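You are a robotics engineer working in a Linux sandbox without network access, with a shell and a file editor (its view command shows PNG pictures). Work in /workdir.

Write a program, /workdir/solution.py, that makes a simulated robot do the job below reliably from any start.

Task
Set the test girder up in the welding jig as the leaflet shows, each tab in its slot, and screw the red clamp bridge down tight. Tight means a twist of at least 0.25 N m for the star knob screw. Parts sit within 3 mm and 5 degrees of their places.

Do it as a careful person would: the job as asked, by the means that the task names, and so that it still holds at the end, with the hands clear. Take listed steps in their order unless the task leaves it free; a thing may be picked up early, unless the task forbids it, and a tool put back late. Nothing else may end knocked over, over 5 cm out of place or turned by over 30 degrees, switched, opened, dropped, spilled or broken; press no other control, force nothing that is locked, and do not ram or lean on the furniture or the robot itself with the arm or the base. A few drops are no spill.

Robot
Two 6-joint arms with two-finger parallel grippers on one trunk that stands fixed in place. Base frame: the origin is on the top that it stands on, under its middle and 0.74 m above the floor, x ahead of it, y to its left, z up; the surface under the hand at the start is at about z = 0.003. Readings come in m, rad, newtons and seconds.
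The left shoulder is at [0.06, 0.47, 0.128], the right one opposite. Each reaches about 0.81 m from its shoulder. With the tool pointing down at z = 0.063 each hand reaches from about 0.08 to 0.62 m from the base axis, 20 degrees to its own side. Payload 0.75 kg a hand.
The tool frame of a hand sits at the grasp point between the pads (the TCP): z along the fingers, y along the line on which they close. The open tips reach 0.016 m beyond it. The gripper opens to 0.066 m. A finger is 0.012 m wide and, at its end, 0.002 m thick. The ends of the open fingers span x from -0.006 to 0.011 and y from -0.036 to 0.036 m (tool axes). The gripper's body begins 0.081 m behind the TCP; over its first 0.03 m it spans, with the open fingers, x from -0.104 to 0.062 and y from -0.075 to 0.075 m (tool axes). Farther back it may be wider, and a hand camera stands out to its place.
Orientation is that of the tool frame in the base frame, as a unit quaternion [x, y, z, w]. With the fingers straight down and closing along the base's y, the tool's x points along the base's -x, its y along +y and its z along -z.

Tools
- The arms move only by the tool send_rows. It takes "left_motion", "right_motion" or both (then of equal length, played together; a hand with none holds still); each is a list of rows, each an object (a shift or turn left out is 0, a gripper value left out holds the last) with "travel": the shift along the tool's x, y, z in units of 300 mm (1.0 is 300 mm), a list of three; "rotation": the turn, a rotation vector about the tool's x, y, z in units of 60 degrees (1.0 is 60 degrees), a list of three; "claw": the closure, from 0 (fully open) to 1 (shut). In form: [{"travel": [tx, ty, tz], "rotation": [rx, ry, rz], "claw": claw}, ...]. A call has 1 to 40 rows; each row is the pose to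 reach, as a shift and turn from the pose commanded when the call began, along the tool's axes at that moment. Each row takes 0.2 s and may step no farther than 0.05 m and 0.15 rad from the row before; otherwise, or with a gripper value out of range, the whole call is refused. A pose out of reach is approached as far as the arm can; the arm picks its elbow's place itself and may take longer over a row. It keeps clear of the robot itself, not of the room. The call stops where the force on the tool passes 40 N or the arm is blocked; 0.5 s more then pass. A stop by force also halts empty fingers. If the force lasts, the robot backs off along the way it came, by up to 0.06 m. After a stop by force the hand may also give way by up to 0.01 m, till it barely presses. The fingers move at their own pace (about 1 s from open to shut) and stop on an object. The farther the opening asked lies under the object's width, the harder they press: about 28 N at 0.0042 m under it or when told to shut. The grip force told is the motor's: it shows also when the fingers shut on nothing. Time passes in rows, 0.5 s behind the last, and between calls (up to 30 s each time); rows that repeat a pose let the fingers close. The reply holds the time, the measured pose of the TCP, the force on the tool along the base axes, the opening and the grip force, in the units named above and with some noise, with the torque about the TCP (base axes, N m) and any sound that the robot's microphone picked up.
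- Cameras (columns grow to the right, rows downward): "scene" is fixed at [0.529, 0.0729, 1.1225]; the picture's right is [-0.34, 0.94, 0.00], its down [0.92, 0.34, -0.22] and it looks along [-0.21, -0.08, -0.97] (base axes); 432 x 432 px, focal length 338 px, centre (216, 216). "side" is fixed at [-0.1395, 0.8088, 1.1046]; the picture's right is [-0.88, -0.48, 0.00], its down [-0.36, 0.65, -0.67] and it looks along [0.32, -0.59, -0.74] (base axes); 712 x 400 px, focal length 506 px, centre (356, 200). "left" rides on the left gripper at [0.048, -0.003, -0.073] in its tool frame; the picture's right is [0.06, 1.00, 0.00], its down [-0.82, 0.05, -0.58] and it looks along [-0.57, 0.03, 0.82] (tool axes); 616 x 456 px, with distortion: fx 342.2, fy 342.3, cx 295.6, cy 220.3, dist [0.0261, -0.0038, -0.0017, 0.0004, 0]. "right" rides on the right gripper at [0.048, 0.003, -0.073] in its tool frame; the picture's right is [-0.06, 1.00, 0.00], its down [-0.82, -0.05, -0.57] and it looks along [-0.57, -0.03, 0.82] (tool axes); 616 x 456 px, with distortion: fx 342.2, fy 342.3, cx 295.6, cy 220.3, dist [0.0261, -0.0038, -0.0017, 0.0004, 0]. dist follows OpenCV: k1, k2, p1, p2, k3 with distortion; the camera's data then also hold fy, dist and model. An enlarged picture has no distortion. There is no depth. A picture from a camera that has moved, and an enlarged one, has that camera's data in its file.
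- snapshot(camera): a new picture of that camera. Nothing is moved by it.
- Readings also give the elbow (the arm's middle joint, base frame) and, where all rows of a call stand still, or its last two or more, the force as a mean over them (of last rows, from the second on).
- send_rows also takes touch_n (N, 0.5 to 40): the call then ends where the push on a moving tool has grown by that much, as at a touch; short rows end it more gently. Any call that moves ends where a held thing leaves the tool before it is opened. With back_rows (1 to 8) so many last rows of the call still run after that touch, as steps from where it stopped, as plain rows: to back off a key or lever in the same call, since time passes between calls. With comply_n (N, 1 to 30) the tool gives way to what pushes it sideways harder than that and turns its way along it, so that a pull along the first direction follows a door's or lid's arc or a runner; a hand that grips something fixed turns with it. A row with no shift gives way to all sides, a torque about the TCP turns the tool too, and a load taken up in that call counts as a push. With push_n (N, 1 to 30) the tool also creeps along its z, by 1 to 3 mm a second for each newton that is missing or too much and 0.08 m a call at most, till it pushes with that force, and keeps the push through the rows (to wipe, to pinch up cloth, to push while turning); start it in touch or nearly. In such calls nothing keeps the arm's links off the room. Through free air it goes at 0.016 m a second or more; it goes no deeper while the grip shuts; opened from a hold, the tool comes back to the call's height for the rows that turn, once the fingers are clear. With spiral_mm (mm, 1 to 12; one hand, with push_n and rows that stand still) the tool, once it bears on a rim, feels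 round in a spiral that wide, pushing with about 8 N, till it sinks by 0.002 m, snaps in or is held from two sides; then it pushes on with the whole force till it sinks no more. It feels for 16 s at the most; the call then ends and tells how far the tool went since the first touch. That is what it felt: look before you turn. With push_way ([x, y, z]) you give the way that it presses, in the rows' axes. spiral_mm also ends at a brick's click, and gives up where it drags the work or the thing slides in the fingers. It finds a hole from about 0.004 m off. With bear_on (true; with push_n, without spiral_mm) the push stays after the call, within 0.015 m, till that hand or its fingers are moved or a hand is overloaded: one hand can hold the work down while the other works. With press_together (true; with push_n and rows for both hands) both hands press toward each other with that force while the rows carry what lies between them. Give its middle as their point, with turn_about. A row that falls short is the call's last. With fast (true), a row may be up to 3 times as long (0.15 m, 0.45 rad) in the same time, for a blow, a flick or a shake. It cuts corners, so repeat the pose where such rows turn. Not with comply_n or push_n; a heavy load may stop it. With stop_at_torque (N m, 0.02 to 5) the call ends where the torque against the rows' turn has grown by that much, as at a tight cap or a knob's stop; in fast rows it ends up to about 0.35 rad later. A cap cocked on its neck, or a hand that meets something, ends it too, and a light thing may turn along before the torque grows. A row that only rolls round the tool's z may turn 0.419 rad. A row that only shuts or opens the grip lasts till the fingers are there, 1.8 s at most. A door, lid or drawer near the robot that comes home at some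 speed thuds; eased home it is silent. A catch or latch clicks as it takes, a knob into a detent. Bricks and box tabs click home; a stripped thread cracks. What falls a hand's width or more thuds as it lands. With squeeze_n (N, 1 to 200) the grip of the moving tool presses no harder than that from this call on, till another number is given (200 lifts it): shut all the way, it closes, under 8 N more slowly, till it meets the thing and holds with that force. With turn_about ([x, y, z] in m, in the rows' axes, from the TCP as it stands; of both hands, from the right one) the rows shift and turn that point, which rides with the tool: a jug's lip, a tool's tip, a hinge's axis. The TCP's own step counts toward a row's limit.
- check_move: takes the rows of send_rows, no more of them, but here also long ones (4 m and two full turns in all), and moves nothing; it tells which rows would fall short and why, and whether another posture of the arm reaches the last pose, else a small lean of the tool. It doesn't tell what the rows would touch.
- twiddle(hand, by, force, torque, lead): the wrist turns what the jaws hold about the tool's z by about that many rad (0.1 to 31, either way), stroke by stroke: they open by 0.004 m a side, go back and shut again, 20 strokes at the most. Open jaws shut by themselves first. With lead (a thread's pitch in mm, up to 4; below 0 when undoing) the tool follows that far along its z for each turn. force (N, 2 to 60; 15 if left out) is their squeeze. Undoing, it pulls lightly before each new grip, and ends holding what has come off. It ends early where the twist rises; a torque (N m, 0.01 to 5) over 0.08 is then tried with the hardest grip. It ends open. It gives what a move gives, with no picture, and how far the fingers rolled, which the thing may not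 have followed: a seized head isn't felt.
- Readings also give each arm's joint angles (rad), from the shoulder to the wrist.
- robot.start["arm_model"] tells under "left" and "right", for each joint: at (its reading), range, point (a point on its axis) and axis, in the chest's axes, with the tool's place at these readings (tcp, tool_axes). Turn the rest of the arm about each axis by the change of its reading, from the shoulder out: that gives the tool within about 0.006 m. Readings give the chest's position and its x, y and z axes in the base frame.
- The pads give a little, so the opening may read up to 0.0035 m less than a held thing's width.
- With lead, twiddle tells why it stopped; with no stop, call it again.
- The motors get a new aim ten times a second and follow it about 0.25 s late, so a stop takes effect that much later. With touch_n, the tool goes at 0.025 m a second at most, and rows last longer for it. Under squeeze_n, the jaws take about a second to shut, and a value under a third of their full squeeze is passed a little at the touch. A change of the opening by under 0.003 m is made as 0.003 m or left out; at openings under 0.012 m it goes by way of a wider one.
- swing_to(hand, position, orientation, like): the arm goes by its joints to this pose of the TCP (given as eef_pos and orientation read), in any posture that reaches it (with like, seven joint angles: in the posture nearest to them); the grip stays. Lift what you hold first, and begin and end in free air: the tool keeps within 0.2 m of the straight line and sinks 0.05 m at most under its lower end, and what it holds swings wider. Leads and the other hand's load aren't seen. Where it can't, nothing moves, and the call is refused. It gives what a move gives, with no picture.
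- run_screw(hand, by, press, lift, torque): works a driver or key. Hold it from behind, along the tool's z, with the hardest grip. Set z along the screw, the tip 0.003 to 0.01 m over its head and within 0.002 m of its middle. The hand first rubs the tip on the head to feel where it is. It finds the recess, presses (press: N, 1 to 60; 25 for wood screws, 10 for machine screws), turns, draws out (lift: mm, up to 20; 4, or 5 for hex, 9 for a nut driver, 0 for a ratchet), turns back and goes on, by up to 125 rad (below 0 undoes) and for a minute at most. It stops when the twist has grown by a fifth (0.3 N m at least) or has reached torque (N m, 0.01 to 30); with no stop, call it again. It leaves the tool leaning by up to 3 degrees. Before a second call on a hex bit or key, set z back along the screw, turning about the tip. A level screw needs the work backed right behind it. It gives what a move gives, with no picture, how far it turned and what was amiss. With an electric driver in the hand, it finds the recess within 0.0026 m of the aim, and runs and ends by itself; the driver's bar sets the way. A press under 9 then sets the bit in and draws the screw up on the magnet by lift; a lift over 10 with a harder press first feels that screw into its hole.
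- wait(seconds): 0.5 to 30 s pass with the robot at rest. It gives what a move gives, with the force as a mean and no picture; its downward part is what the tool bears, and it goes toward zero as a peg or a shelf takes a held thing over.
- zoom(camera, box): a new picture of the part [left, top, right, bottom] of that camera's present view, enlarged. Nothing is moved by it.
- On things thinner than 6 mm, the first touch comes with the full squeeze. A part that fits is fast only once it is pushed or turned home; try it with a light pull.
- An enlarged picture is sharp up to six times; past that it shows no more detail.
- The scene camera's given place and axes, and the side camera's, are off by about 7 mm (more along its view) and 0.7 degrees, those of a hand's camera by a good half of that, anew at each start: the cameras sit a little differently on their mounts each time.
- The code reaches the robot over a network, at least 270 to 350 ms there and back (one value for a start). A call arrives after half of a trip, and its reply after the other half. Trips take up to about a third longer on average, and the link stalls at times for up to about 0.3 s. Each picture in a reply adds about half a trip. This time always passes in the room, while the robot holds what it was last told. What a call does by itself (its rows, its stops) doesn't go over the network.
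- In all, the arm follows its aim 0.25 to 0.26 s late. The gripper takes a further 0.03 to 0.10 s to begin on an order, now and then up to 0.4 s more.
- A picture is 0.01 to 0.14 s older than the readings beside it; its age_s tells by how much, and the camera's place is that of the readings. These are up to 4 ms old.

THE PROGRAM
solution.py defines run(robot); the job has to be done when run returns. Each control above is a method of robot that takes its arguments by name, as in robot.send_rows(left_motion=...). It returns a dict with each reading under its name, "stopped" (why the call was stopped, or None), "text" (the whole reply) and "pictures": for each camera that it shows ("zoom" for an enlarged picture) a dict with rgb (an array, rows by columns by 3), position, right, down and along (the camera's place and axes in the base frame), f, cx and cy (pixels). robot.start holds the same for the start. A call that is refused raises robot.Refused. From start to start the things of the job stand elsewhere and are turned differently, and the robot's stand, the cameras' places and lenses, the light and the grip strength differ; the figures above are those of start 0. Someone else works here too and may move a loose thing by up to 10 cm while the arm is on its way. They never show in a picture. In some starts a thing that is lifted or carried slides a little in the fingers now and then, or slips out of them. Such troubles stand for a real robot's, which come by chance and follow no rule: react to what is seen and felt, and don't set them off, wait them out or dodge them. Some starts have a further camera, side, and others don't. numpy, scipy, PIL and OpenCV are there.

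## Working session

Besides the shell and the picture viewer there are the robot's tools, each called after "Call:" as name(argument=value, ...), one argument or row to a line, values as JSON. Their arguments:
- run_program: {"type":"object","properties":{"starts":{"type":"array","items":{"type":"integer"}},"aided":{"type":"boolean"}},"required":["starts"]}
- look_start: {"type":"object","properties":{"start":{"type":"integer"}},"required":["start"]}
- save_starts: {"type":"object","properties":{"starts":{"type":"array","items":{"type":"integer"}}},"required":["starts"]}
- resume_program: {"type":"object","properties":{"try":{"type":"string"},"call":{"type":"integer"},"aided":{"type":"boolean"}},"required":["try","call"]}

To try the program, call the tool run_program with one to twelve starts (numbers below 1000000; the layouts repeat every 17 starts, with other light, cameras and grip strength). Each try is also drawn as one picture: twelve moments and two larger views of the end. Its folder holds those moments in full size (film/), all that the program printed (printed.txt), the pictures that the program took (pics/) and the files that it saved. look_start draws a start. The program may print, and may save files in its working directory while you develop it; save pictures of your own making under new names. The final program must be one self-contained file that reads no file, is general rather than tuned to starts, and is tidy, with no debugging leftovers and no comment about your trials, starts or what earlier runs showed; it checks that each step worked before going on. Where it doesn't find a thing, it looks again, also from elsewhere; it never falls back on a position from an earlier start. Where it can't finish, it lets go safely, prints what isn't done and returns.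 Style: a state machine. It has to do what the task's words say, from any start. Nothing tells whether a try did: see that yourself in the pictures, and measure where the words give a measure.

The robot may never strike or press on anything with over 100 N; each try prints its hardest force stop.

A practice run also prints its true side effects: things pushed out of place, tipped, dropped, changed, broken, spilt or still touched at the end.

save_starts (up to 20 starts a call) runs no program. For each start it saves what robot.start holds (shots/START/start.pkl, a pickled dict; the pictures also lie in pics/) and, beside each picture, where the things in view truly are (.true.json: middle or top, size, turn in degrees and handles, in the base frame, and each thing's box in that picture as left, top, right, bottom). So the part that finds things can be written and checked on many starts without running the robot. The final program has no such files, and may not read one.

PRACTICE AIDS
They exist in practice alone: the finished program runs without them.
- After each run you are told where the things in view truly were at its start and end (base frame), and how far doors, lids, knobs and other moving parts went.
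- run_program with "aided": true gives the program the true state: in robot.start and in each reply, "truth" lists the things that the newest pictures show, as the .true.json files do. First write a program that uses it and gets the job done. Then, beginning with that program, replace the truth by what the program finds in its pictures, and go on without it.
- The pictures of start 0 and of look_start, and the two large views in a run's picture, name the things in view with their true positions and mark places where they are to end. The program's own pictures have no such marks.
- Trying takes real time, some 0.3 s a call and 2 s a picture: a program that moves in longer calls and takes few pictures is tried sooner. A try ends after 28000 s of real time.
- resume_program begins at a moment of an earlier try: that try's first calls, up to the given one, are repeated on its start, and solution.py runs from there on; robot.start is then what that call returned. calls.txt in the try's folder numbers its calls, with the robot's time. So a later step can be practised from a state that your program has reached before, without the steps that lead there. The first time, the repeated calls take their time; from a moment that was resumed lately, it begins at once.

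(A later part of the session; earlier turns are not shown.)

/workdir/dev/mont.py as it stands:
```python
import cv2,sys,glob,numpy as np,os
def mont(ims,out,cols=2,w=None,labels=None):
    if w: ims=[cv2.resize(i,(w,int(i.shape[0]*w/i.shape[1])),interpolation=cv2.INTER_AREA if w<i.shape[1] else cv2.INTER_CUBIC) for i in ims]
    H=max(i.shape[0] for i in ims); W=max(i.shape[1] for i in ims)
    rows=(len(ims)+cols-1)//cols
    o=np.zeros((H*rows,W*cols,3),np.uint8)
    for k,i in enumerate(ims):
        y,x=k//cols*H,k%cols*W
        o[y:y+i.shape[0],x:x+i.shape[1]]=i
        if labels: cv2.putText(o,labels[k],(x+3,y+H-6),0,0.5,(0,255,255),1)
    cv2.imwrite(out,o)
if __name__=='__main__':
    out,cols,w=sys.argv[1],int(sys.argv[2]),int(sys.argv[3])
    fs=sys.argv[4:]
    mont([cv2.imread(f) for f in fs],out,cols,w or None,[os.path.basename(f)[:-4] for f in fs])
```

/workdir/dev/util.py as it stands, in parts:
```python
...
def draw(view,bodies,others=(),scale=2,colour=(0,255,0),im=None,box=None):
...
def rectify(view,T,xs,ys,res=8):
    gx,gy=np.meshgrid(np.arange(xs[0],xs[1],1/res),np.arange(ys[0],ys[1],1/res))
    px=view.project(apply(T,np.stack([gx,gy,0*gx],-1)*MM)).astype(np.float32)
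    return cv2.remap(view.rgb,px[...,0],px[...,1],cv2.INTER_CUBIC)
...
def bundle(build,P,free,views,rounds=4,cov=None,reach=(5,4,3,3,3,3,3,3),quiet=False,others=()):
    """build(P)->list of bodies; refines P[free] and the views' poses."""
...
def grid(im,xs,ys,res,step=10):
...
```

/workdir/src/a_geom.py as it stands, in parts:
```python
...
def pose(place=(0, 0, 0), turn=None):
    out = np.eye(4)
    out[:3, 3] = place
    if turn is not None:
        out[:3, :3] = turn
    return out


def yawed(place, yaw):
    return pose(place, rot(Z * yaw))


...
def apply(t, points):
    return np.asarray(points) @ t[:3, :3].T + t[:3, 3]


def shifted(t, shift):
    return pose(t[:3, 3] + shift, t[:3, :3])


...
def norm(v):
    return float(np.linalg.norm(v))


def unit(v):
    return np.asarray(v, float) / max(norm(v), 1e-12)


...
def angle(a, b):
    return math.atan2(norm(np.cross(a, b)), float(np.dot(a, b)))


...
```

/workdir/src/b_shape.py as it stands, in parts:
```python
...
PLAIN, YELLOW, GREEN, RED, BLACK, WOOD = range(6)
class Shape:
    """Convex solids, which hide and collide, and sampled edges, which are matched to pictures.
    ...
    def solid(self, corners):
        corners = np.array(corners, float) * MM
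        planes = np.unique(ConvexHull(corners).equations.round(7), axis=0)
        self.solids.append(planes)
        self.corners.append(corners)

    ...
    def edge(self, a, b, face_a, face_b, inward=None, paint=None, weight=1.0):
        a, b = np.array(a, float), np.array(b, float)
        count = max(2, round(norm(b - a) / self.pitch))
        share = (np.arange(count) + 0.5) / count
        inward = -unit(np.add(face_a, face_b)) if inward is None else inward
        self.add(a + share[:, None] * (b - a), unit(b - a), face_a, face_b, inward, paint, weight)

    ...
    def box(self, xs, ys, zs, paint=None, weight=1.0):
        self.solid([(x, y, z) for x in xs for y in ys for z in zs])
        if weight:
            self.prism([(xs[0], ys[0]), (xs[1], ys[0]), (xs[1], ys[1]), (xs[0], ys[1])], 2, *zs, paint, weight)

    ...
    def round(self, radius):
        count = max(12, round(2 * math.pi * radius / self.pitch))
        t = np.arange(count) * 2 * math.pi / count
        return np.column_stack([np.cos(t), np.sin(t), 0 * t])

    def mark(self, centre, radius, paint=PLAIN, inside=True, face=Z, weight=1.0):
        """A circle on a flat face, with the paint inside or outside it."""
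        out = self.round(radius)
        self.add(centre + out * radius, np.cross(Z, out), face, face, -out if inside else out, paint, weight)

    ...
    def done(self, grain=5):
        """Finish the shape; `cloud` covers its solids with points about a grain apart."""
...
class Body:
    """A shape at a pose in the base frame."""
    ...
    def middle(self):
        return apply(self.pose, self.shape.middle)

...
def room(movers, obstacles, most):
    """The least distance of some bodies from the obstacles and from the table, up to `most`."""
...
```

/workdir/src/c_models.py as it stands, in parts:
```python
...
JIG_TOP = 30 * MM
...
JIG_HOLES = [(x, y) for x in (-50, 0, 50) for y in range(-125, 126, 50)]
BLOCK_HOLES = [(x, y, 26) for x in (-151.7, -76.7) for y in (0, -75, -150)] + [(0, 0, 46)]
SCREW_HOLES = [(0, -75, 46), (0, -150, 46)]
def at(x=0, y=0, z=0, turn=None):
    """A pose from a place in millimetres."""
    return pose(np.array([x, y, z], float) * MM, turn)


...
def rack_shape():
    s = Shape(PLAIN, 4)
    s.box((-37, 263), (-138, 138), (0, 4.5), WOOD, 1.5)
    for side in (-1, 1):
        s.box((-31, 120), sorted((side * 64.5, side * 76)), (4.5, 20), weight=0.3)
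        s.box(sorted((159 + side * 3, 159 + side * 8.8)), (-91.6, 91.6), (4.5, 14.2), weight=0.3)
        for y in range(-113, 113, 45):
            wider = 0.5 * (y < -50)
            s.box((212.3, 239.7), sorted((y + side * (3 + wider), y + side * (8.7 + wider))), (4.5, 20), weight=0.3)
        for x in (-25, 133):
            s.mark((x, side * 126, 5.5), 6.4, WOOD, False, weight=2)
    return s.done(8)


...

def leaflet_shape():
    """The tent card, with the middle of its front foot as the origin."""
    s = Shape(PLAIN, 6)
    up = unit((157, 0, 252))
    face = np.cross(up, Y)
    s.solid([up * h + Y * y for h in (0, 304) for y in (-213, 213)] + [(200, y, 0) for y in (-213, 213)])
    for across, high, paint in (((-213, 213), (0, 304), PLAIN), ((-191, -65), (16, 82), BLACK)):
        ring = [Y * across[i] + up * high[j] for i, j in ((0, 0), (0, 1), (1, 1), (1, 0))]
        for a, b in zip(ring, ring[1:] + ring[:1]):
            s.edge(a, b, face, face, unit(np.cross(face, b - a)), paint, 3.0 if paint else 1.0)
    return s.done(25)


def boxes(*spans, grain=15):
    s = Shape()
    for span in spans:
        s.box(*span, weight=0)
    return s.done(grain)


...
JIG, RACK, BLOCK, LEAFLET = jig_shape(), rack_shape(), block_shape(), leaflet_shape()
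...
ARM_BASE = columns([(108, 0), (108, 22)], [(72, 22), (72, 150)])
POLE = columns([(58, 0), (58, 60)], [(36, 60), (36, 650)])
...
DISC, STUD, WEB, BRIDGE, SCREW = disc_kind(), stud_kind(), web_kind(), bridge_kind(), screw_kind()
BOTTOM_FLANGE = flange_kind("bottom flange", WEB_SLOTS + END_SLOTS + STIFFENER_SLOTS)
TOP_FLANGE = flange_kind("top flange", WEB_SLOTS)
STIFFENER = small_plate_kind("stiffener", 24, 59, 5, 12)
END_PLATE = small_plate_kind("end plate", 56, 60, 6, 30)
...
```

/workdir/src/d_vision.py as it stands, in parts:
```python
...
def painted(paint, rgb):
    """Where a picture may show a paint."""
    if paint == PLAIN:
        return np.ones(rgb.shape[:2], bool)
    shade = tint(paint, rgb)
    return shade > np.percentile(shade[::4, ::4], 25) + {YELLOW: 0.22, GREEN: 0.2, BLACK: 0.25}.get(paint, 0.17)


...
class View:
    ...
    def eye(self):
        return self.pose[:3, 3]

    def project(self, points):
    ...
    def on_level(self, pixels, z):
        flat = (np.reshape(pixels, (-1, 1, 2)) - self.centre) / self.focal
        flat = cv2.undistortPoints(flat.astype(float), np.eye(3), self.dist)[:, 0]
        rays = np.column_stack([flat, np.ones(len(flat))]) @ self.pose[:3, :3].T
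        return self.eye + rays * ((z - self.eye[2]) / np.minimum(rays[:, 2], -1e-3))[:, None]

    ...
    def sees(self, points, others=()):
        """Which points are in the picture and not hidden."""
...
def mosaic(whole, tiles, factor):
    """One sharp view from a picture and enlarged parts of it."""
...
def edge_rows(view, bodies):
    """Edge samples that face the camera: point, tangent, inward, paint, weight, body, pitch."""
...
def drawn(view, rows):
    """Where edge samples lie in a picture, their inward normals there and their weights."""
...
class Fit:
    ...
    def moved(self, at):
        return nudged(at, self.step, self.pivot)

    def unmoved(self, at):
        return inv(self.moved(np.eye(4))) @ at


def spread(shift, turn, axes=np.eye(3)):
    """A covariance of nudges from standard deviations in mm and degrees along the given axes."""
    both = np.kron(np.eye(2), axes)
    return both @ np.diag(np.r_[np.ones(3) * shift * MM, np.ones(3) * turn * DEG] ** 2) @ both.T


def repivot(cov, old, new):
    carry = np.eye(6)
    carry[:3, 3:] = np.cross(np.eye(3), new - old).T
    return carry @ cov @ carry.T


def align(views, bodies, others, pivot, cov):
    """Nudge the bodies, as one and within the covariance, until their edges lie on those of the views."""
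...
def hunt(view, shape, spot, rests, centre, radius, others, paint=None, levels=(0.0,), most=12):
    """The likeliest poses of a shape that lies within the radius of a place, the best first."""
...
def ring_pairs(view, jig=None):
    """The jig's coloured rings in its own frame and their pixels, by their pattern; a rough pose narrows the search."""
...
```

```bash
cd /workdir; cat > src/f_world.py <<'E'
from d_vision import *  # dev

# ---------------------------------------------------------------- what is known of the table

NEEDED = {DISC: 6, STUD: 1, BOTTOM_FLANGE: 1, WEB: 1, STIFFENER: 4, END_PLATE: 2, TOP_FLANGE: 1, BRIDGE: 1, SCREW: 2}
TABLE, TABLE_RADIUS = np.array([0.3, 0.0, 0.0]), 0.85


class Trouble(Exception):
    """A step did not work; the message says what was noticed."""


class Part(Body):
    """A part with the covariance of its pose; `seat` is its place in the jig once it sits there."""

    def __init__(self, kind, at, cov):
        super().__init__(kind.shape, at, kind.name)
        self.kind, self.cov, self.seat, self.failures = kind, cov, None, 0

    @property
    def spot(self):
        return apply(self.pose, self.kind.spot)

    def loose(self, shift, turn):
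        """A covariance about the spot, without the turn that leaves a round part as it is."""
        cov = spread(shift, turn)
        if self.kind.round:
            keep = np.eye(6)
            keep[3:, 3:] -= np.outer(self.pose[:3, 2], self.pose[:3, 2])
            cov = keep @ cov @ keep
        return cov


def along_ray(eye, point, size):
    ray = np.r_[unit(point - eye) * size * MM, 0, 0, 0]
    return np.outer(ray, ray)


def levelled(at, eye, middle, height):
    """A fixture's pose slid along the line of sight through its middle to the height, and set level."""
    point = apply(at, middle)
    point = eye + (point - eye) * (height + middle[2] - eye[2]) / (point[2] - eye[2])
    return yawed(point, math.atan2(at[1, 0], at[0, 0])) @ pose(-middle)


class World:
    """The fixtures and the parts. The jig fixes the frame: it is taken to stand level where it was first seen."""

    def __init__(self, shoulders):
        self.stand = [Body(POLE, np.eye(4))] + [Body(ARM_BASE, pose(s * (1, 1, 0))) for s in shoulders]
        self.jig = self.rack = self.block = self.leaflet = None
        self.parts = []

    @property
    def fixtures(self):
        return [body for body in (self.jig, self.rack, self.block) if body]

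    def bodies(self, *without):
        known = self.fixtures + [self.leaflet] * bool(self.leaflet) + self.stand + self.parts
        return [body for body in known if body not in without]

    def missing(self, kind):
        return NEEDED[kind] - sum(part.kind is kind for part in self.parts)

    def find_jig(self, view):
        pairs = ring_pairs(view)
        if pairs:
            model, seen = (p[:, :2] @ (1, 1j) for p in (pairs[0], view.on_level(pairs[1], JIG_TOP)))
            turn = np.angle(np.vdot(model - model.mean(), seen - seen.mean()))
            place = seen.mean() - np.exp(1j * turn) * model.mean()
            self.jig = Body(JIG, yawed((place.real, place.imag, JIG_TOP), turn), "jig")

    def anchor(self, view, cov, bodies=()):
        """Correct a view's pose, whose covariance is given, by the jig and by more bodies that are known well."""
        bodies = [self.jig, *bodies]
        fit = align([view], bodies, self.bodies(*bodies), self.jig.place, repivot(cov, view.eye, self.jig.place))
        if fit.amount < 12 or fit.support < 0.3:
            return None
        view.pose = fit.unmoved(view.pose)
        return repivot(fit.cov, fit.pivot, view.eye)

    def find_fixture(self, view, shape, name, spot, paint, least):
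        spot, others = np.array(spot) * MM, self.bodies()
        best = (least, None)
        for guess in hunt(view, shape, spot, [(pose(-spot * (1, 1, 0)), 2 * math.pi)], TABLE, TABLE_RADIUS,
                          others, paint, most=6):
            body = Body(shape, guess)
            cov = spread((4, 4, 1), (0.5, 0.5, 2)) + along_ray(view.eye, body.middle, 6)
            fit = align([view], [body], others, body.middle, cov)
            body = Body(shape, levelled(fit.moved(guess), view.eye, spot, 0), name)
            if fit.support > best[0] and fit.amount > 25 and room([body], self.fixtures, 0) > -5 * MM:
                best = (fit.support, body)
        return best[1]

    def sockets(self, kind):
        """The poses of a part that stands in a hole."""
        jig = [self.jig.pose @ at(*hole) for hole in JIG_HOLES]
        block = [[self.block.pose @ at(*hole) for hole in holes] if self.block else []
                 for holes in (BLOCK_HOLES, SCREW_HOLES)]
        if kind is SCREW:
            return [hole @ at(z=SCREW_STANDS - hole[2, 3] / MM) for hole in block[1]] + [
                hole @ at(z=SCREW_STANDS - 30) for hole in jig]
        return jig + block[0] if kind in (DISC, STUD) else []

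    def settle(self, part, eye):
        """Slide a part along the line of sight until it lies on whatever is under it."""
        ray = (eye - part.spot) / (eye[2] - part.spot[2])
        part.pose = shifted(part.pose, -ray * part.bottom)
        for _ in range(40):
            if room([part], self.fixtures, 0) > -3.5 * MM:
                break
            part.pose = shifted(part.pose, ray * 2 * MM)

    def find(self, view, kind, centre=TABLE, radius=TABLE_RADIUS, most=None):
        """Parts of a kind that a view shows near a place and that are not known yet, the surest first."""
        others = self.bodies()
        near = view.eye[2] < 0.6
        guesses = [(guess, False) for guess in hunt(
            view, kind.shape, kind.spot, kind.rests, centre, radius, others,
            levels=(0, 0.028) if near else (0,), most=6 + 3 * (most or self.missing(kind)))]
        shown = painted(kind.shape.paint, view.smooth)
        for socket in self.sockets(kind):
            spot = apply(socket, kind.spot + X * 9 * MM)
            if norm((spot - centre)[:2]) < radius and view.sees(spot[None], others)[0]:
                if shown[tuple(view.project(spot).astype(int)[::-1])] or kind is STUD:
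                    guesses.append((socket, True))
        scored = []
        for guess, standing in guesses:
            part = Part(kind, guess, None)
            cov = part.loose(2, 4 if kind is SCREW else 1) if standing else part.loose(3, (5, 5, 7))
            cov += along_ray(view.eye, part.spot, 0 if standing else 10)
            fit = align([view], [part], others, part.spot, cov)
            part.pose, part.cov = fit.moved(guess), cov
            whole = drawn(view, edge_rows(view, [part]))[2].sum()
            merit = fit.support * min(1.0, (fit.amount / max(fit.support, 0.01) / whole / 0.6) ** 0.5)
            scored.append((merit + 0.04 * standing, part, standing))
        found = []
        for merit, part, standing in sorted(scored, key=lambda entry: -entry[0]):
            sight = unit(part.spot - view.eye)
            rivals = [p for p in found + self.parts if norm(np.cross(sight, p.spot - view.eye)) < 16 * MM]
            if merit > SURE and not rivals and len(found) < (most or self.missing(kind)):
                if not standing and not near:
                    self.settle(part, view.eye)
                part.merit = merit
                found.append(part)
        return found


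SURE = 0.3
SCREW_STANDS = 103
E
cat > dev/scene.py <<'E'
from util import *
from f_world import *
import time
def tiles(n):
    L=pickle.load(open(glob.glob(f'/workdir/runs/0[01][08]_start{n}/log.pkl')[0],'rb'))
    return [e[3]['pictures']['scene' if e[0]=='snap' else 'zoom'] for e in L if e[0] in('snap','zoom')],L
def truth(n):
    d={}
    for f in glob.glob(f'/workdir/shots/{n%17}/pics/*.true.json'):
        for t in json.load(open(f))['things']: d[(t['name'],tuple(t['centre']))]=t
    return list(d.values())
def fixtures(n):
    T,L=tiles(n); v=mosaic(T[0],T[1:],3); w=World([np.array([.06,.47,.128]),np.array([.06,-.47,.128])])
    w.find_jig(v); c=w.anchor(v,spread((7,7,12),0.7,v.pose[:3,:3])); assert c is not None
    w.block=w.find_fixture(v,BLOCK,'block',(-110,-40,26),WOOD,0.25)
    w.rack=w.find_fixture(v,RACK,'rack',(50,100,4.5),WOOD,0.15)
    w.leaflet=w.find_fixture(v,LEAFLET,'leaflet',(26,-128,42),PLAIN,0.2)
    return v,w
if __name__=='__main__':
    ims=[]
    for n in map(int,sys.argv[1:]):
        t=time.time(); v,w=fixtures(n); out=[]
        for b in (w.jig,w.block,w.rack,w.leaflet):
            if b is None: out.append('NONE'); continue
            T=b.pose if b in (w.jig,w.leaflet) else inv(w.jig.pose)@b.pose
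            f=align([v],[b],w.bodies(b),b.middle,spread(1,.2))
            out.append('%s %.1f s%.2f a%d'%(T[:2,3]*1000,np.degrees(math.atan2(T[1,0],T[0,0])),f.support,f.amount))
        print(n,*out,round(time.time()-t),sep=' | '); pickle.dump((v.pose,[b and b.pose for b in (w.jig,w.block,w.rack,w.leaflet)]),open(f'dev/fx{n}.pkl','wb'))
        ims.append(draw(v,w.fixtures+[w.leaflet]*bool(w.leaflet),scale=1))
    mont(ims[:4],'dev/a.png',2,900)
E
python dev/scene.py 17 20 24 27
```

```text
17 | [278.82  -1.12] 0.7 s0.87 a290 | [ 173.85 -250.33] -0.2 s0.65 a229 | [-51.44 335.46] -0.6 s0.55 a256 | NONE | 12
20 | [277.84  27.37] -0.5 s0.86 a286 | [ 174.  -250.7] -0.2 s0.75 a292 | [-51.23 334.51] -0.6 s0.53 a304 | NONE | 11
24 | [276.28  56.4 ] 0.2 s0.82 a336 | [ 173.8  -249.87] -0.0 s0.74 a261 | [-51.05 332.66] 0.0 s0.43 a224 | NONE | 12
27 | [266.64 163.32] -0.2 s0.80 a327 | [ 173.36 -249.85] 0.1 s0.72 a253 | [-52.25 337.03] 0.1 s0.42 a229 | NONE | 16
```

```bash
cd /workdir; cat > dev/t24.py <<'E'
from scene import *
ims=[]
for n in (17,20,24,27):
    v,w=fixtures(n); spot=np.array((26,-128,42))*MM
    G=hunt(v,LEAFLET,spot,[(pose(-spot*(1,1,0)),2*math.pi)],TABLE,TABLE_RADIUS,w.bodies(),PLAIN,most=6)
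    for g in G:
        b=Body(LEAFLET,g); f=align([v],[b],w.bodies(),b.middle,spread((4,4,1),(.5,.5,2))+along_ray(v.eye,b.middle,6)); print(n,g[:2,3],np.degrees(math.atan2(g[1,0],g[0,0])).round(),round(f.support,2),round(f.amount))
    ims.append(draw(v,w.fixtures+[Body(LEAFLET,G[0])],scale=1))
mont(ims[:4],'dev/a.png',2,900)
E
python dev/t24.py
```

```text
17 [ 0.32 -0.82] 169.0 0.0 0
17 [0.47 0.25] -100.0 0.15 4
17 [ 0.33 -0.12] 167.0 0.12 10
17 [0.25 0.38] -174.0 0.21 13
17 [0.24 0.5 ] -174.0 0.1 12
17 [0.53 0.38] -83.0 0.08 14
20 [ 0.13 -0.58] 99.0 0.08 3
20 [0.24 0.09] -172.0 0.11 9
20 [0.24 0.17] -172.0 0.08 8
20 [-0.04 -0.65] 148.0 0.0 0
20 [0.37 0.43] -178.0 0.0 0
20 [0.26 0.42] -178.0 0.49 31
24 [ 0.74 -0.34] 167.0 0.06 3
24 [ 0.65 -0.38] 63.0 0.0 0
24 [ 0.63 -0.43] 63.0 0.0 0
24 [ 0.51 -0.26] 74.0 0.0 0
24 [-0.12 -0.5 ] 118.0 0.0 0
24 [ 0.09 -0.66] 137.0 0.35 6
27 [ 0.19 -0.13] 91.0 0.0 0
27 [-0.14  0.45] 38.0 0.07 2
27 [-0.13 -0.12] 93.0 0.0 0
27 [ 0.27 -0.13] 93.0 0.0 0
27 [ 0.03 -0.44] 123.0 0.0 0
27 [ 0.18 -0.08] 21.0 0.04 4
```

View /workdir/dev/a.png

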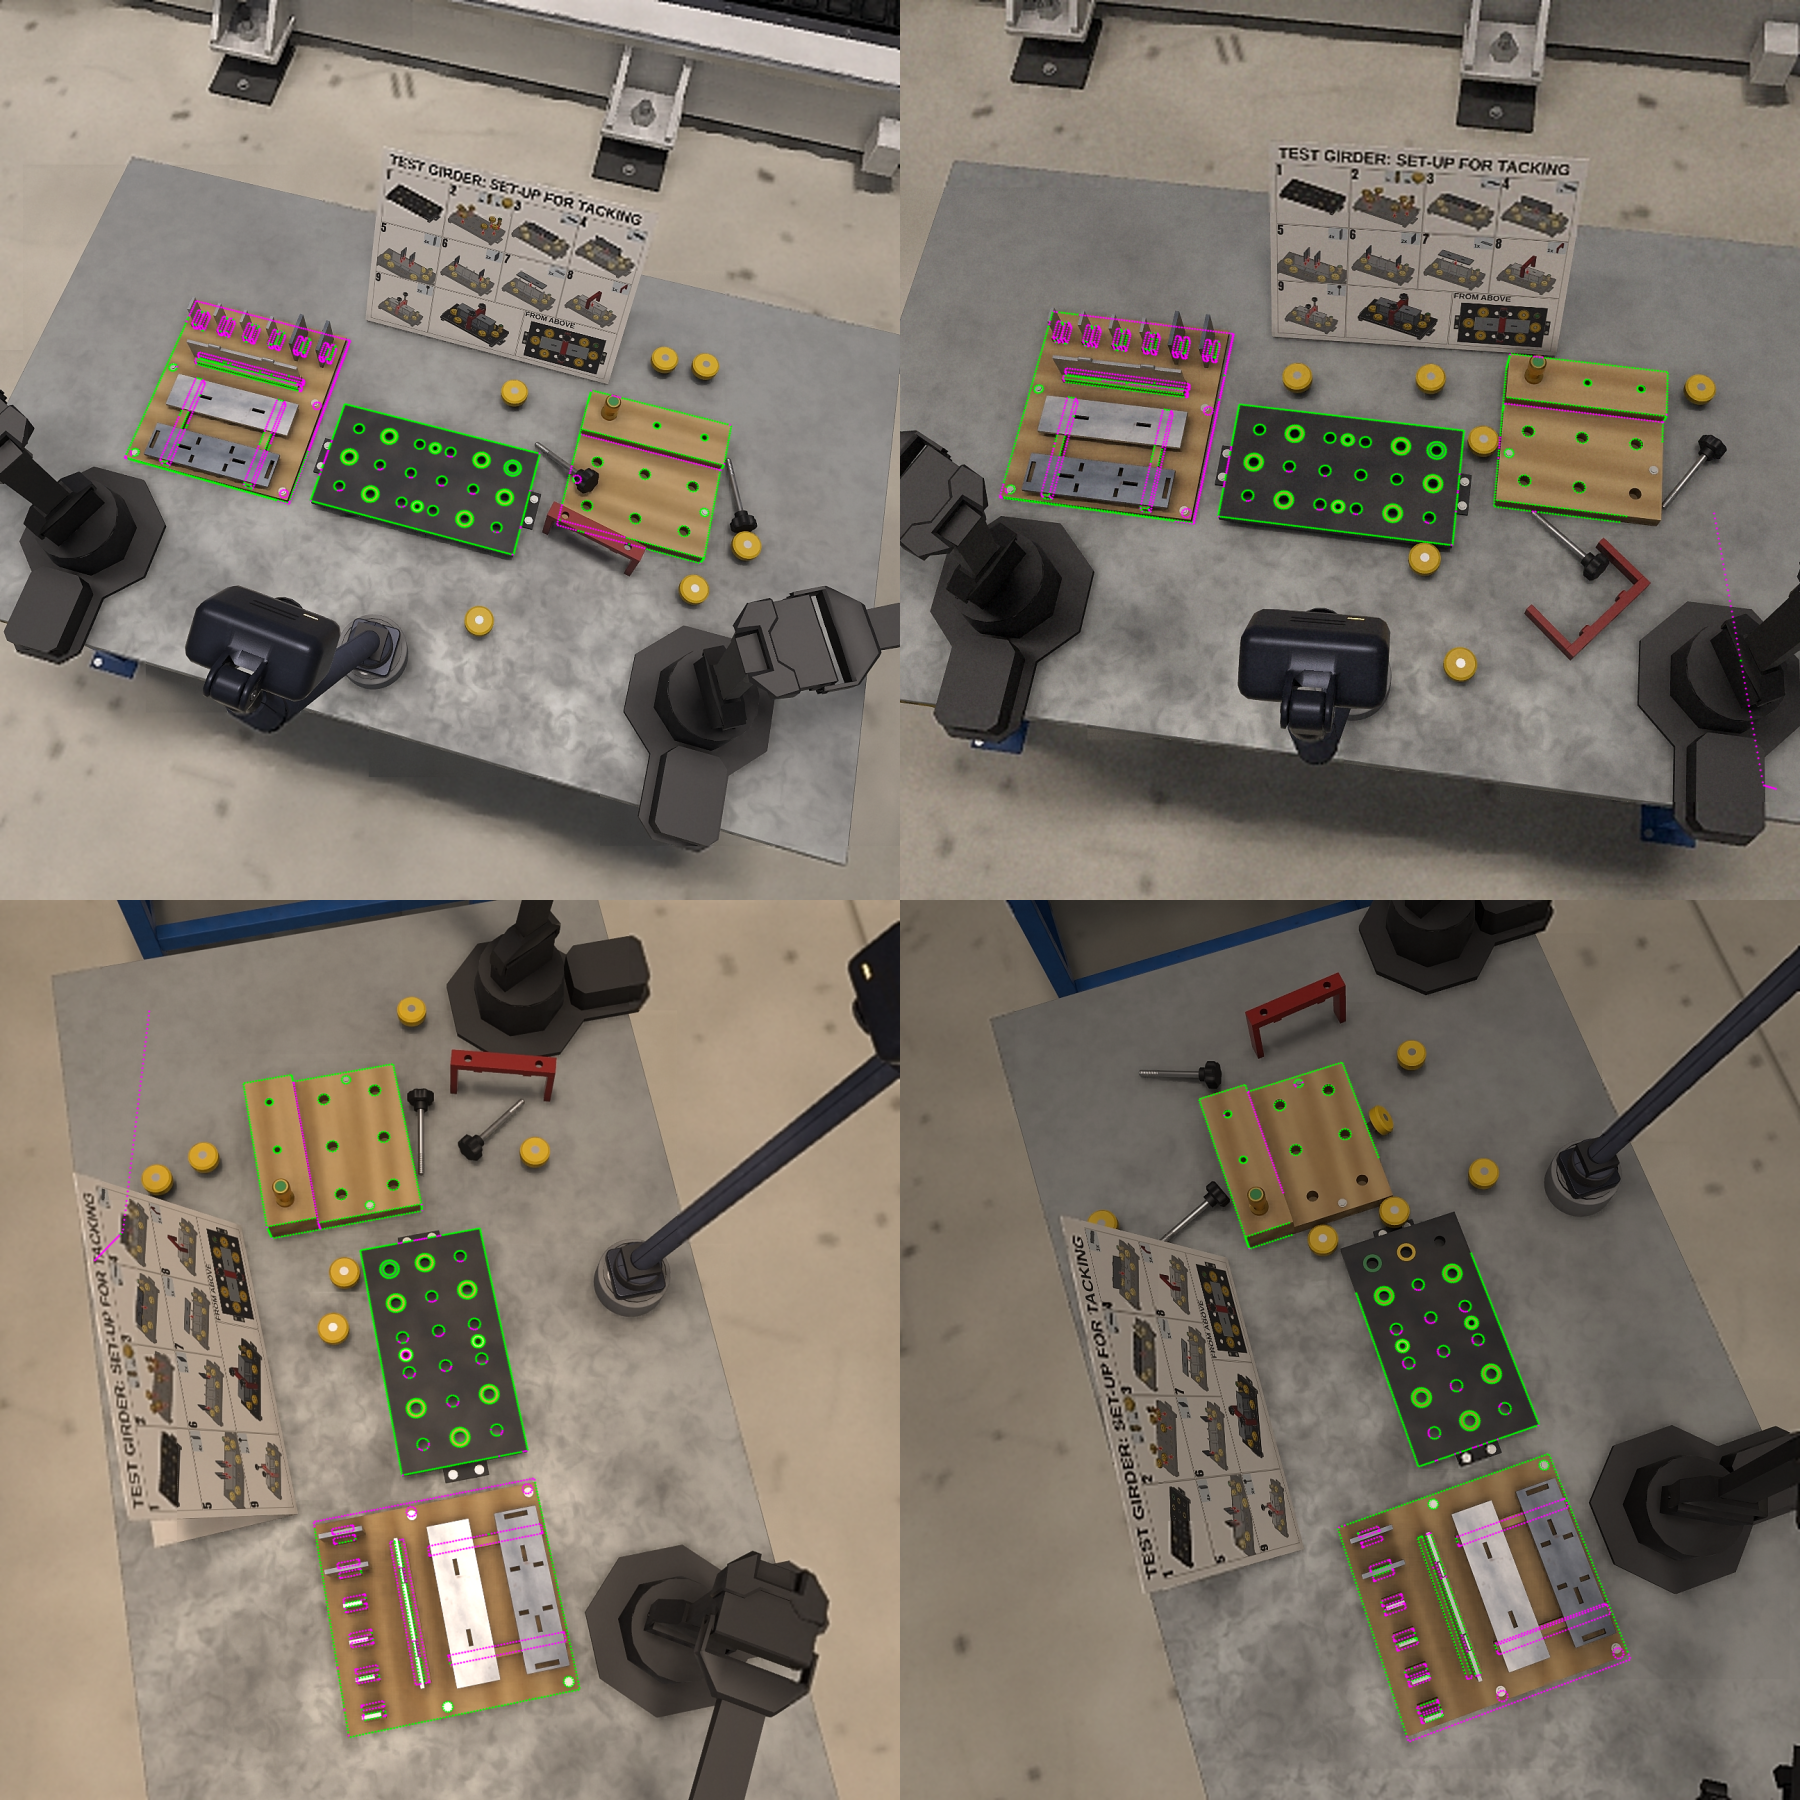

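```bash
cd /workdir; cat > dev/t25.py <<'E'
from scene import *
from scipy.optimize import least_squares
C={17:[(367,320),(609,382),(384,147),(659,208)],20:[(373,336),(656,353),(369,140),(689,160)],24:[(295,613),(242,325),(128,621),(74,273)],27:[(401,650),(331,359),(246,692),(161,316)]}
V={}
for n in C:
    T,L=tiles(n); v=mosaic(T[0],T[1:],3); v.pose,F=pickle.load(open(f'dev/fx{n}.pkl','rb')); V[n]=(v,F)
def res(x):
    w,a,h=x[:3]; R=[]
    for i,n in enumerate(C):
        T=yawed([x[3+3*i],x[4+3*i],0],x[5+3*i]); R.append(V[n][0].project(apply(T,[(0,w,0),(0,-w,0),(a,w,h),(a,-w,h)]))-np.array(C[n])*1296/900)
    return np.ravel(R)
s=least_squares(res,[.213,.157,.252]+[.5,0,0]*4); print(s.x*1000,s.fun.std())
w,a,h=s.x[:3]; up=unit([a,0,h]); ims=[]
for i,n in enumerate(C):
    F=yawed([s.x[3+3*i],s.x[4+3*i],0],s.x[5+3*i])@pose(turn=np.column_stack([-Y,-up,np.cross(-Y,-up)]))
    ims.append(grid(rectify(V[n][0],F,(-240,240),(-330,30),1.8),(-240,240),(-330,30),1.8,20))
mont(ims,'dev/a.png',2)
import pm
def build(P):
    s=Shape(PLAIN,4); s.box((P['x0'],P['x1']),(-P['y'],P['y']),(0,4.5),WOOD,1.5)
    for sd in(-1,1):
        for x in(P['b0'],P['b1']): s.mark((x,sd*P['by'],5.5),P['br'],WOOD,False,weight=2)
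    return [Body(s.done(20),R)]+[Body(k.shape,R@T) for k,T in RACK_PLACES[2:]]
for n in C:
    v,F=V[n]; R=F[0]@at(-52,335,-30)
    bundle(build,dict(x0=-37,x1=263,y=136,b0=-25,b1=133,by=124,br=6.4),'x0 x1 y b0 b1 by br'.split(),[v],4,cov=spread(1,.1),reach=(6,4,3,3))
E
python dev/t25.py
```

```text
[209.94 150.24 261.38 535.64 -28.38   7.86 504.43 -49.45  46.62 516.7   27.01  33.9  516.17 164.85 -59.79] 1.6766892703627847
x0=-35.89(0.19) x1=267.17(0.24) y=136.04(0.11) b0=-22.12(0.29) b1=136.57(0.33) by=123.18(0.20) br=6.12(0.14)
support [0.62]
x0=-35.96(0.17) x1=266.97(0.21) y=135.84(0.09) b0=-22.01(0.25) b1=136.49(0.26) by=123.13(0.17) br=6.13(0.11)
support [0.61]
x0=-36.04(0.17) x1=265.38(0.14) y=135.60(0.10) b0=-23.96(0.21) b1=134.70(0.18) by=123.55(0.13) br=6.32(0.08)
support [0.68]
x0=-37.03(0.18) x1=264.07(0.13) y=135.32(0.10) b0=-24.96(0.22) b1=133.50(0.18) by=123.36(0.13) br=6.23(0.08)
support [0.68]
```

View /workdir/dev/a.png

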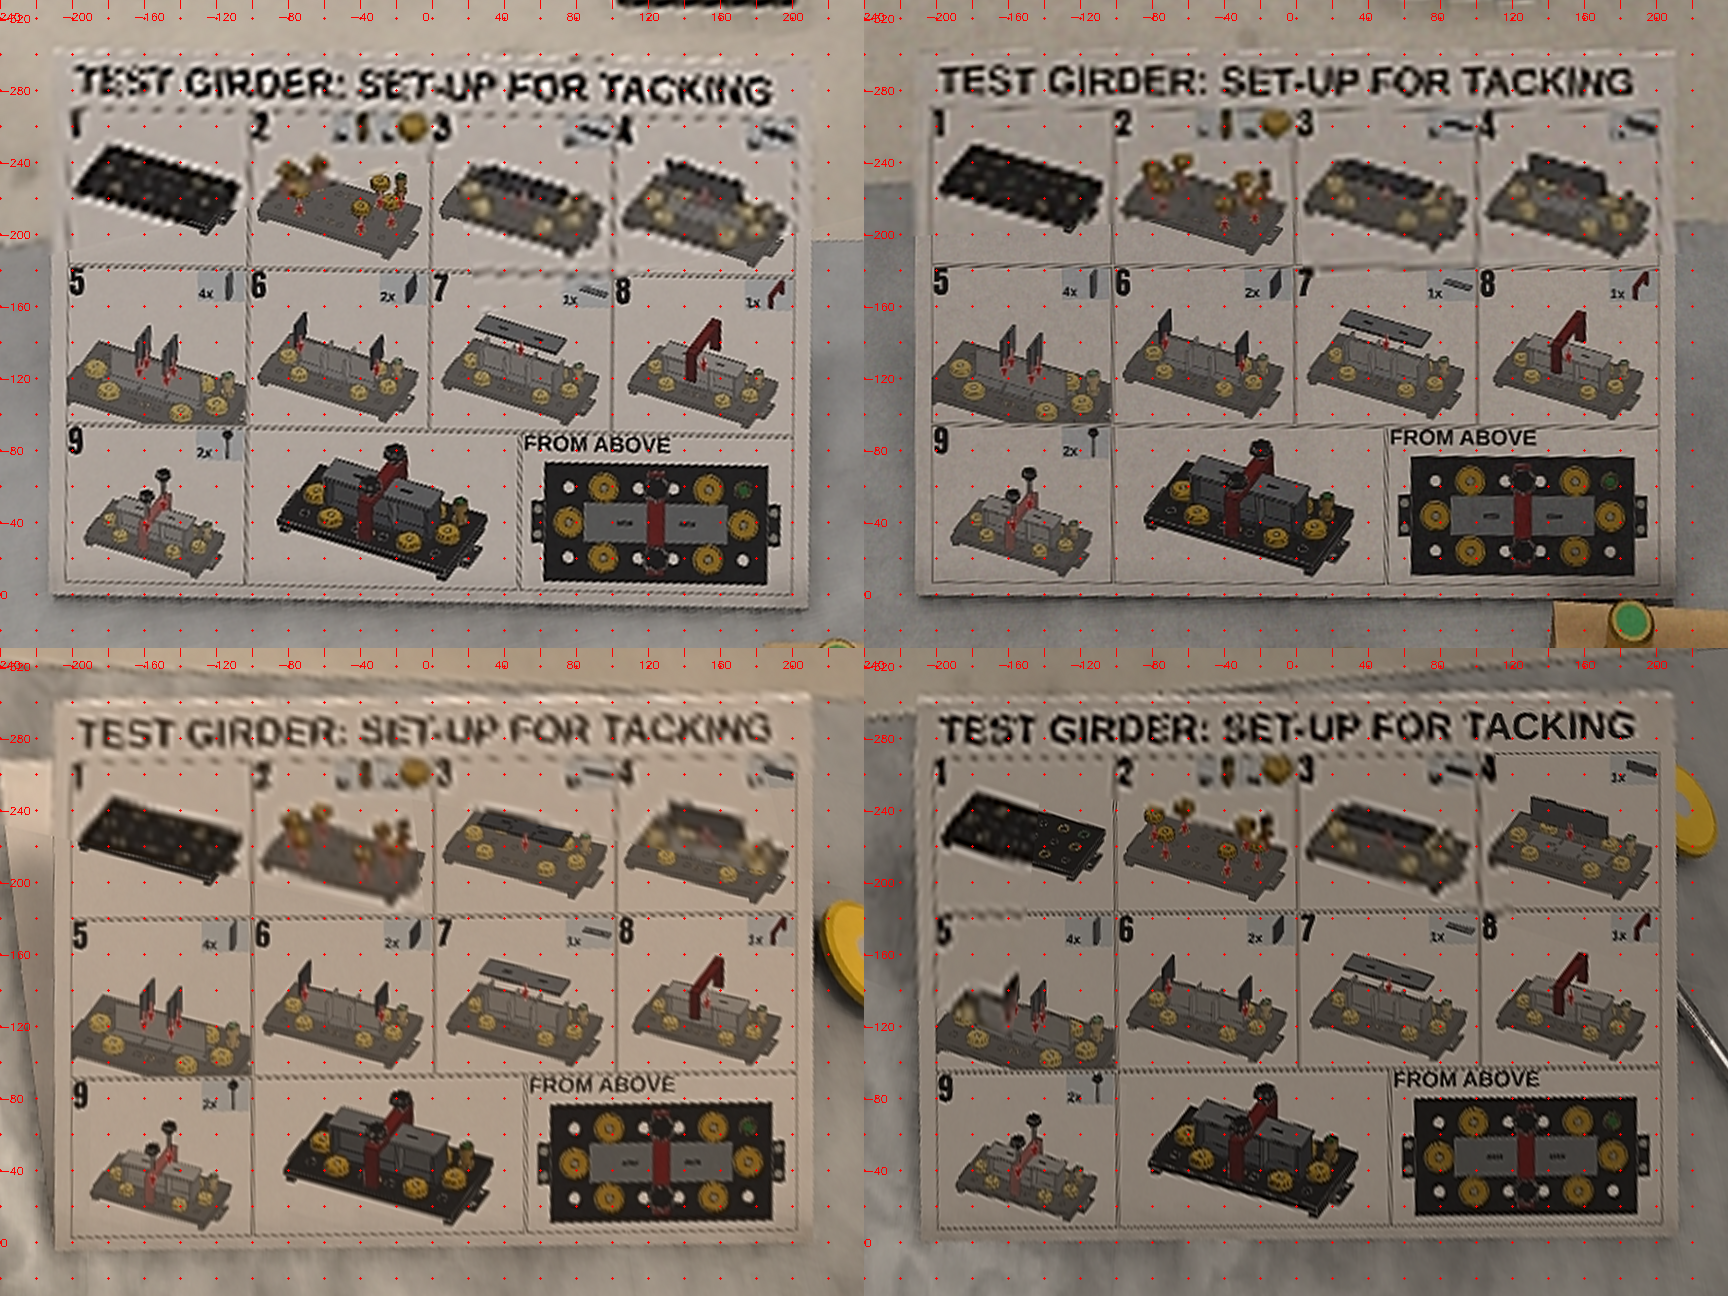

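```bash
cd /workdir; python - <<'E'
s=open('src/c_models.py').read()
a=s.index('def leaflet_shape'); b=s.index('def boxes')
s=s[:a]+'''def leaflet_shape():
    """The tent card with its darkest pictures; the origin is the middle of its front foot."""
    s = Shape(PLAIN, 6)
    up = unit((150, 0, 261))
    face = np.cross(up, Y)
    s.solid([up * h + Y * y for h in (0, 301) for y in (-210, 210)] + [(205, y, 0) for y in (-210, 210)])
    for corners, paint, weight in ((((-210, 0), (-210, 301), (210, 301), (210, 0)), PLAIN, 0.7),
                                   (((-188, 12), (-188, 78), (-65, 78), (-65, 12)), BLACK, 3),
                                   (((124, 202), (108, 227), (176, 249), (196, 224)), BLACK, 2),
                                   (((-12, 12), (-32, 38), (62, 66), (85, 39)), BLACK, 1)):
        ring = [Y * y + up * h for y, h in corners]
        for a, b in zip(ring, ring[1:] + ring[:1]):
            s.edge(a, b, face, face, unit(np.cross(b - a, face)), paint, weight)
    return s.done(25)


'''+s[b:]
s=s.replace("s.box((-37, 263), (-138, 138), (0, 4.5), WOOD, 1.5)","s.box((-36.5, 265.5), (-135.7, 135.7), (0, 4.5), WOOD, 1.5)").replace("for x in (-25, 133):","for x in (-23.5, 135.3):").replace("s.mark((x, side * 126, 5.5), 6.4, WOOD","s.mark((x, side * 123.3, 5.5), 6.2, WOOD")
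open('src/c_models.py','w').write(s)
s=open('src/f_world.py').read()
s=s.replace("def find_fixture(self, view, shape, name, spot, paint, least):","def find_fixture(self, view, shape, name, spot, paint, least, swing=math.pi):")
s=s.replace("""hunt(view, shape, spot, [(pose(-spot * (1, 1, 0)), 2 * math.pi)], TABLE, TABLE_RADIUS,
                          others, paint, most=6):""","""hunt(view, shape, spot, rests, TABLE, TABLE_RADIUS, others, paint, most=6):""")
s=s.replace("        best = (least, None)\n","        rests, best = [(yawed((0, 0, 0), -swing) @ pose(-spot * (1, 1, 0)), 2 * swing)], (least, None)\n")
open('src/f_world.py','w').write(s)
s=open('dev/scene.py').read()
s=s.replace("(26,-128,42),PLAIN,0.2)","(23,-126,40),PLAIN,0.2,1.0)")
open('dev/scene.py','w').write(s)
E
python -c "
import sys; sys.path.insert(0,'src')
from c_models import *
up=unit((150,0,261)); f=np.cross(up,Y); print(np.cross(up,f), np.cross(f,up))"
(python dev/scene.py 17 18 19 20 21 22 23 24 > dev/o1.txt 2>&1 &  python dev/scene.py 25 26 27 28 29 30 31 32 > dev/o2.txt 2>&1; wait); cat dev/o1.txt dev/o2.txt
```

```text
[ 0. -1.  0.] [ 0.  1. -0.]
17 | [278.82  -1.12] 0.7 s0.87 a290 | [ 173.85 -250.32] -0.2 s0.65 a229 | [-51.1 336.5] 0.0 s0.60 a279 | NONE | 9
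18 | [280.27 172.18] 0.2 s0.78 a257 | [ 173.72 -250.17] -0.2 s0.75 a242 | [-51.37 337.82] 0.1 s0.61 a275 | NONE | 12
19 | [289.96  38.82] 0.0 s0.80 a268 | [ 173.86 -250.31] -0.0 s0.72 a266 | [-51.65 337.53] -0.0 s0.55 a246 | NONE | 11
20 | [277.84  27.37] -0.5 s0.86 a286 | [ 174.  -250.7] -0.2 s0.75 a292 | [-51.01 335.69] -0.1 s0.60 a347 | NONE | 8
21 | [ 227.85 -140.85] 0.1 s0.76 a283 | [ 173.79 -249.99] -0.1 s0.71 a264 | [-51.76 337.82] -0.1 s0.57 a286 | NONE | 12
22 | [284.48  58.99] 0.4 s0.75 a282 | [ 173.76 -249.94] -0.1 s0.75 a264 | [-51.72 335.15] 0.0 s0.59 a278 | NONE | 8
23 | [269.47  53.66] -0.2 s0.81 a312 | [ 173.72 -249.57] 0.0 s0.70 a247 | [-52.99 336.44] -0.0 s0.62 a322 | NONE | 11
24 | [276.28  56.4 ] 0.2 s0.82 a336 | [ 173.8  -249.87] -0.0 s0.74 a261 | [-52.57 335.18] 0.0 s0.59 a310 | NONE | 7
25 | [276.58 128.75] -0.2 s0.81 a344 | [ 173.7 -250.2] -0.0 s0.70 a262 | [-52.57 334.28] 0.0 s0.61 a322 | NONE | 8
26 | [277.4   -4.46] 0.2 s0.80 a298 | [ 173.73 -250.22] -0.1 s0.74 a278 | [-51.44 336.34] 0.0 s0.61 a326 | NONE | 8
27 | [266.64 163.32] -0.2 s0.80 a327 | [ 173.36 -249.85] 0.1 s0.72 a253 | [-53.49 333.33] 0.1 s0.57 a306 | NONE | 11
28 | [292.55  59.73] 0.4 s0.86 a314 | [ 173.71 -249.76] -0.1 s0.77 a294 | [-50.93 336.53] -0.0 s0.62 a350 | NONE | 8
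29 | [260.51  74.42] 0.7 s0.83 a354 | [ 173.67 -249.46] -0.0 s0.75 a278 | [-52.63 335.29] -0.0 s0.61 a332 | NONE | 8
30 | [292.51  58.58] 0.7 s0.85 a350 | [ 173.76 -249.74] -0.0 s0.72 a251 | [-52.38 334.83] 0.0 s0.59 a317 | NONE | 8
31 | [263.57  33.95] 0.1 s0.77 a258 | [ 173.95 -250.49] -0.1 s0.71 a238 | [-51.58 336.56] 0.0 s0.59 a279 | NONE | 12
32 | [259.95 155.67] 0.3 s0.80 a293 | [ 173.7 -250. ] -0.1 s0.74 a272 | [-51.68 337.07] 0.0 s0.62 a321 | NONE | 8
```

```bash
cd /workdir; sed -i 's/unit(np.cross(b - a, face)), paint, weight/unit(np.cross(face, b - a)), paint, weight/' src/c_models.py
(python dev/scene.py 17 18 19 20 21 22 23 24 > dev/o1.txt 2>&1 &  python dev/scene.py 25 26 27 28 29 30 31 32 > dev/o2.txt 2>&1; wait); cat dev/o1.txt dev/o2.txt | cut -d'|' -f1,5,6
```

```text
17 | [532.83 -25.82] -0.8 s0.60 a246 | 8
18 | [519.02 214.1 ] -1.1 s0.62 a230 | 12
19 | [518.65   9.87] -0.3 s0.58 a229 | 9
20 | [504.02 -48.59] 2.2 s0.60 a271 | 8
21 | [ 462.61 -178.55] 6.0 s0.59 a250 | 11
22 | [535.58  95.71] 3.6 s0.60 a249 | 7
23 | [516.76  59.65] 2.6 s0.57 a241 | 10
24 | [515.77  26.25] 2.2 s0.61 a261 | 6
25 | [527.76  91.8 ] 0.4 s0.61 a268 | 7
26 | [507.95  54.91] -0.3 s0.60 a251 | 9
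27 | NONE | 9
28 | [531.71 114.55] -4.6 s0.65 a286 | 8
29 | [495.51 109.46] 2.4 s0.62 a273 | 7
30 | NONE | 7
31 | [502.63  29.61] 2.0 s0.62 a233 | 11
32 | [497.76 180.44] 0.8 s0.62 a255 | 8
```

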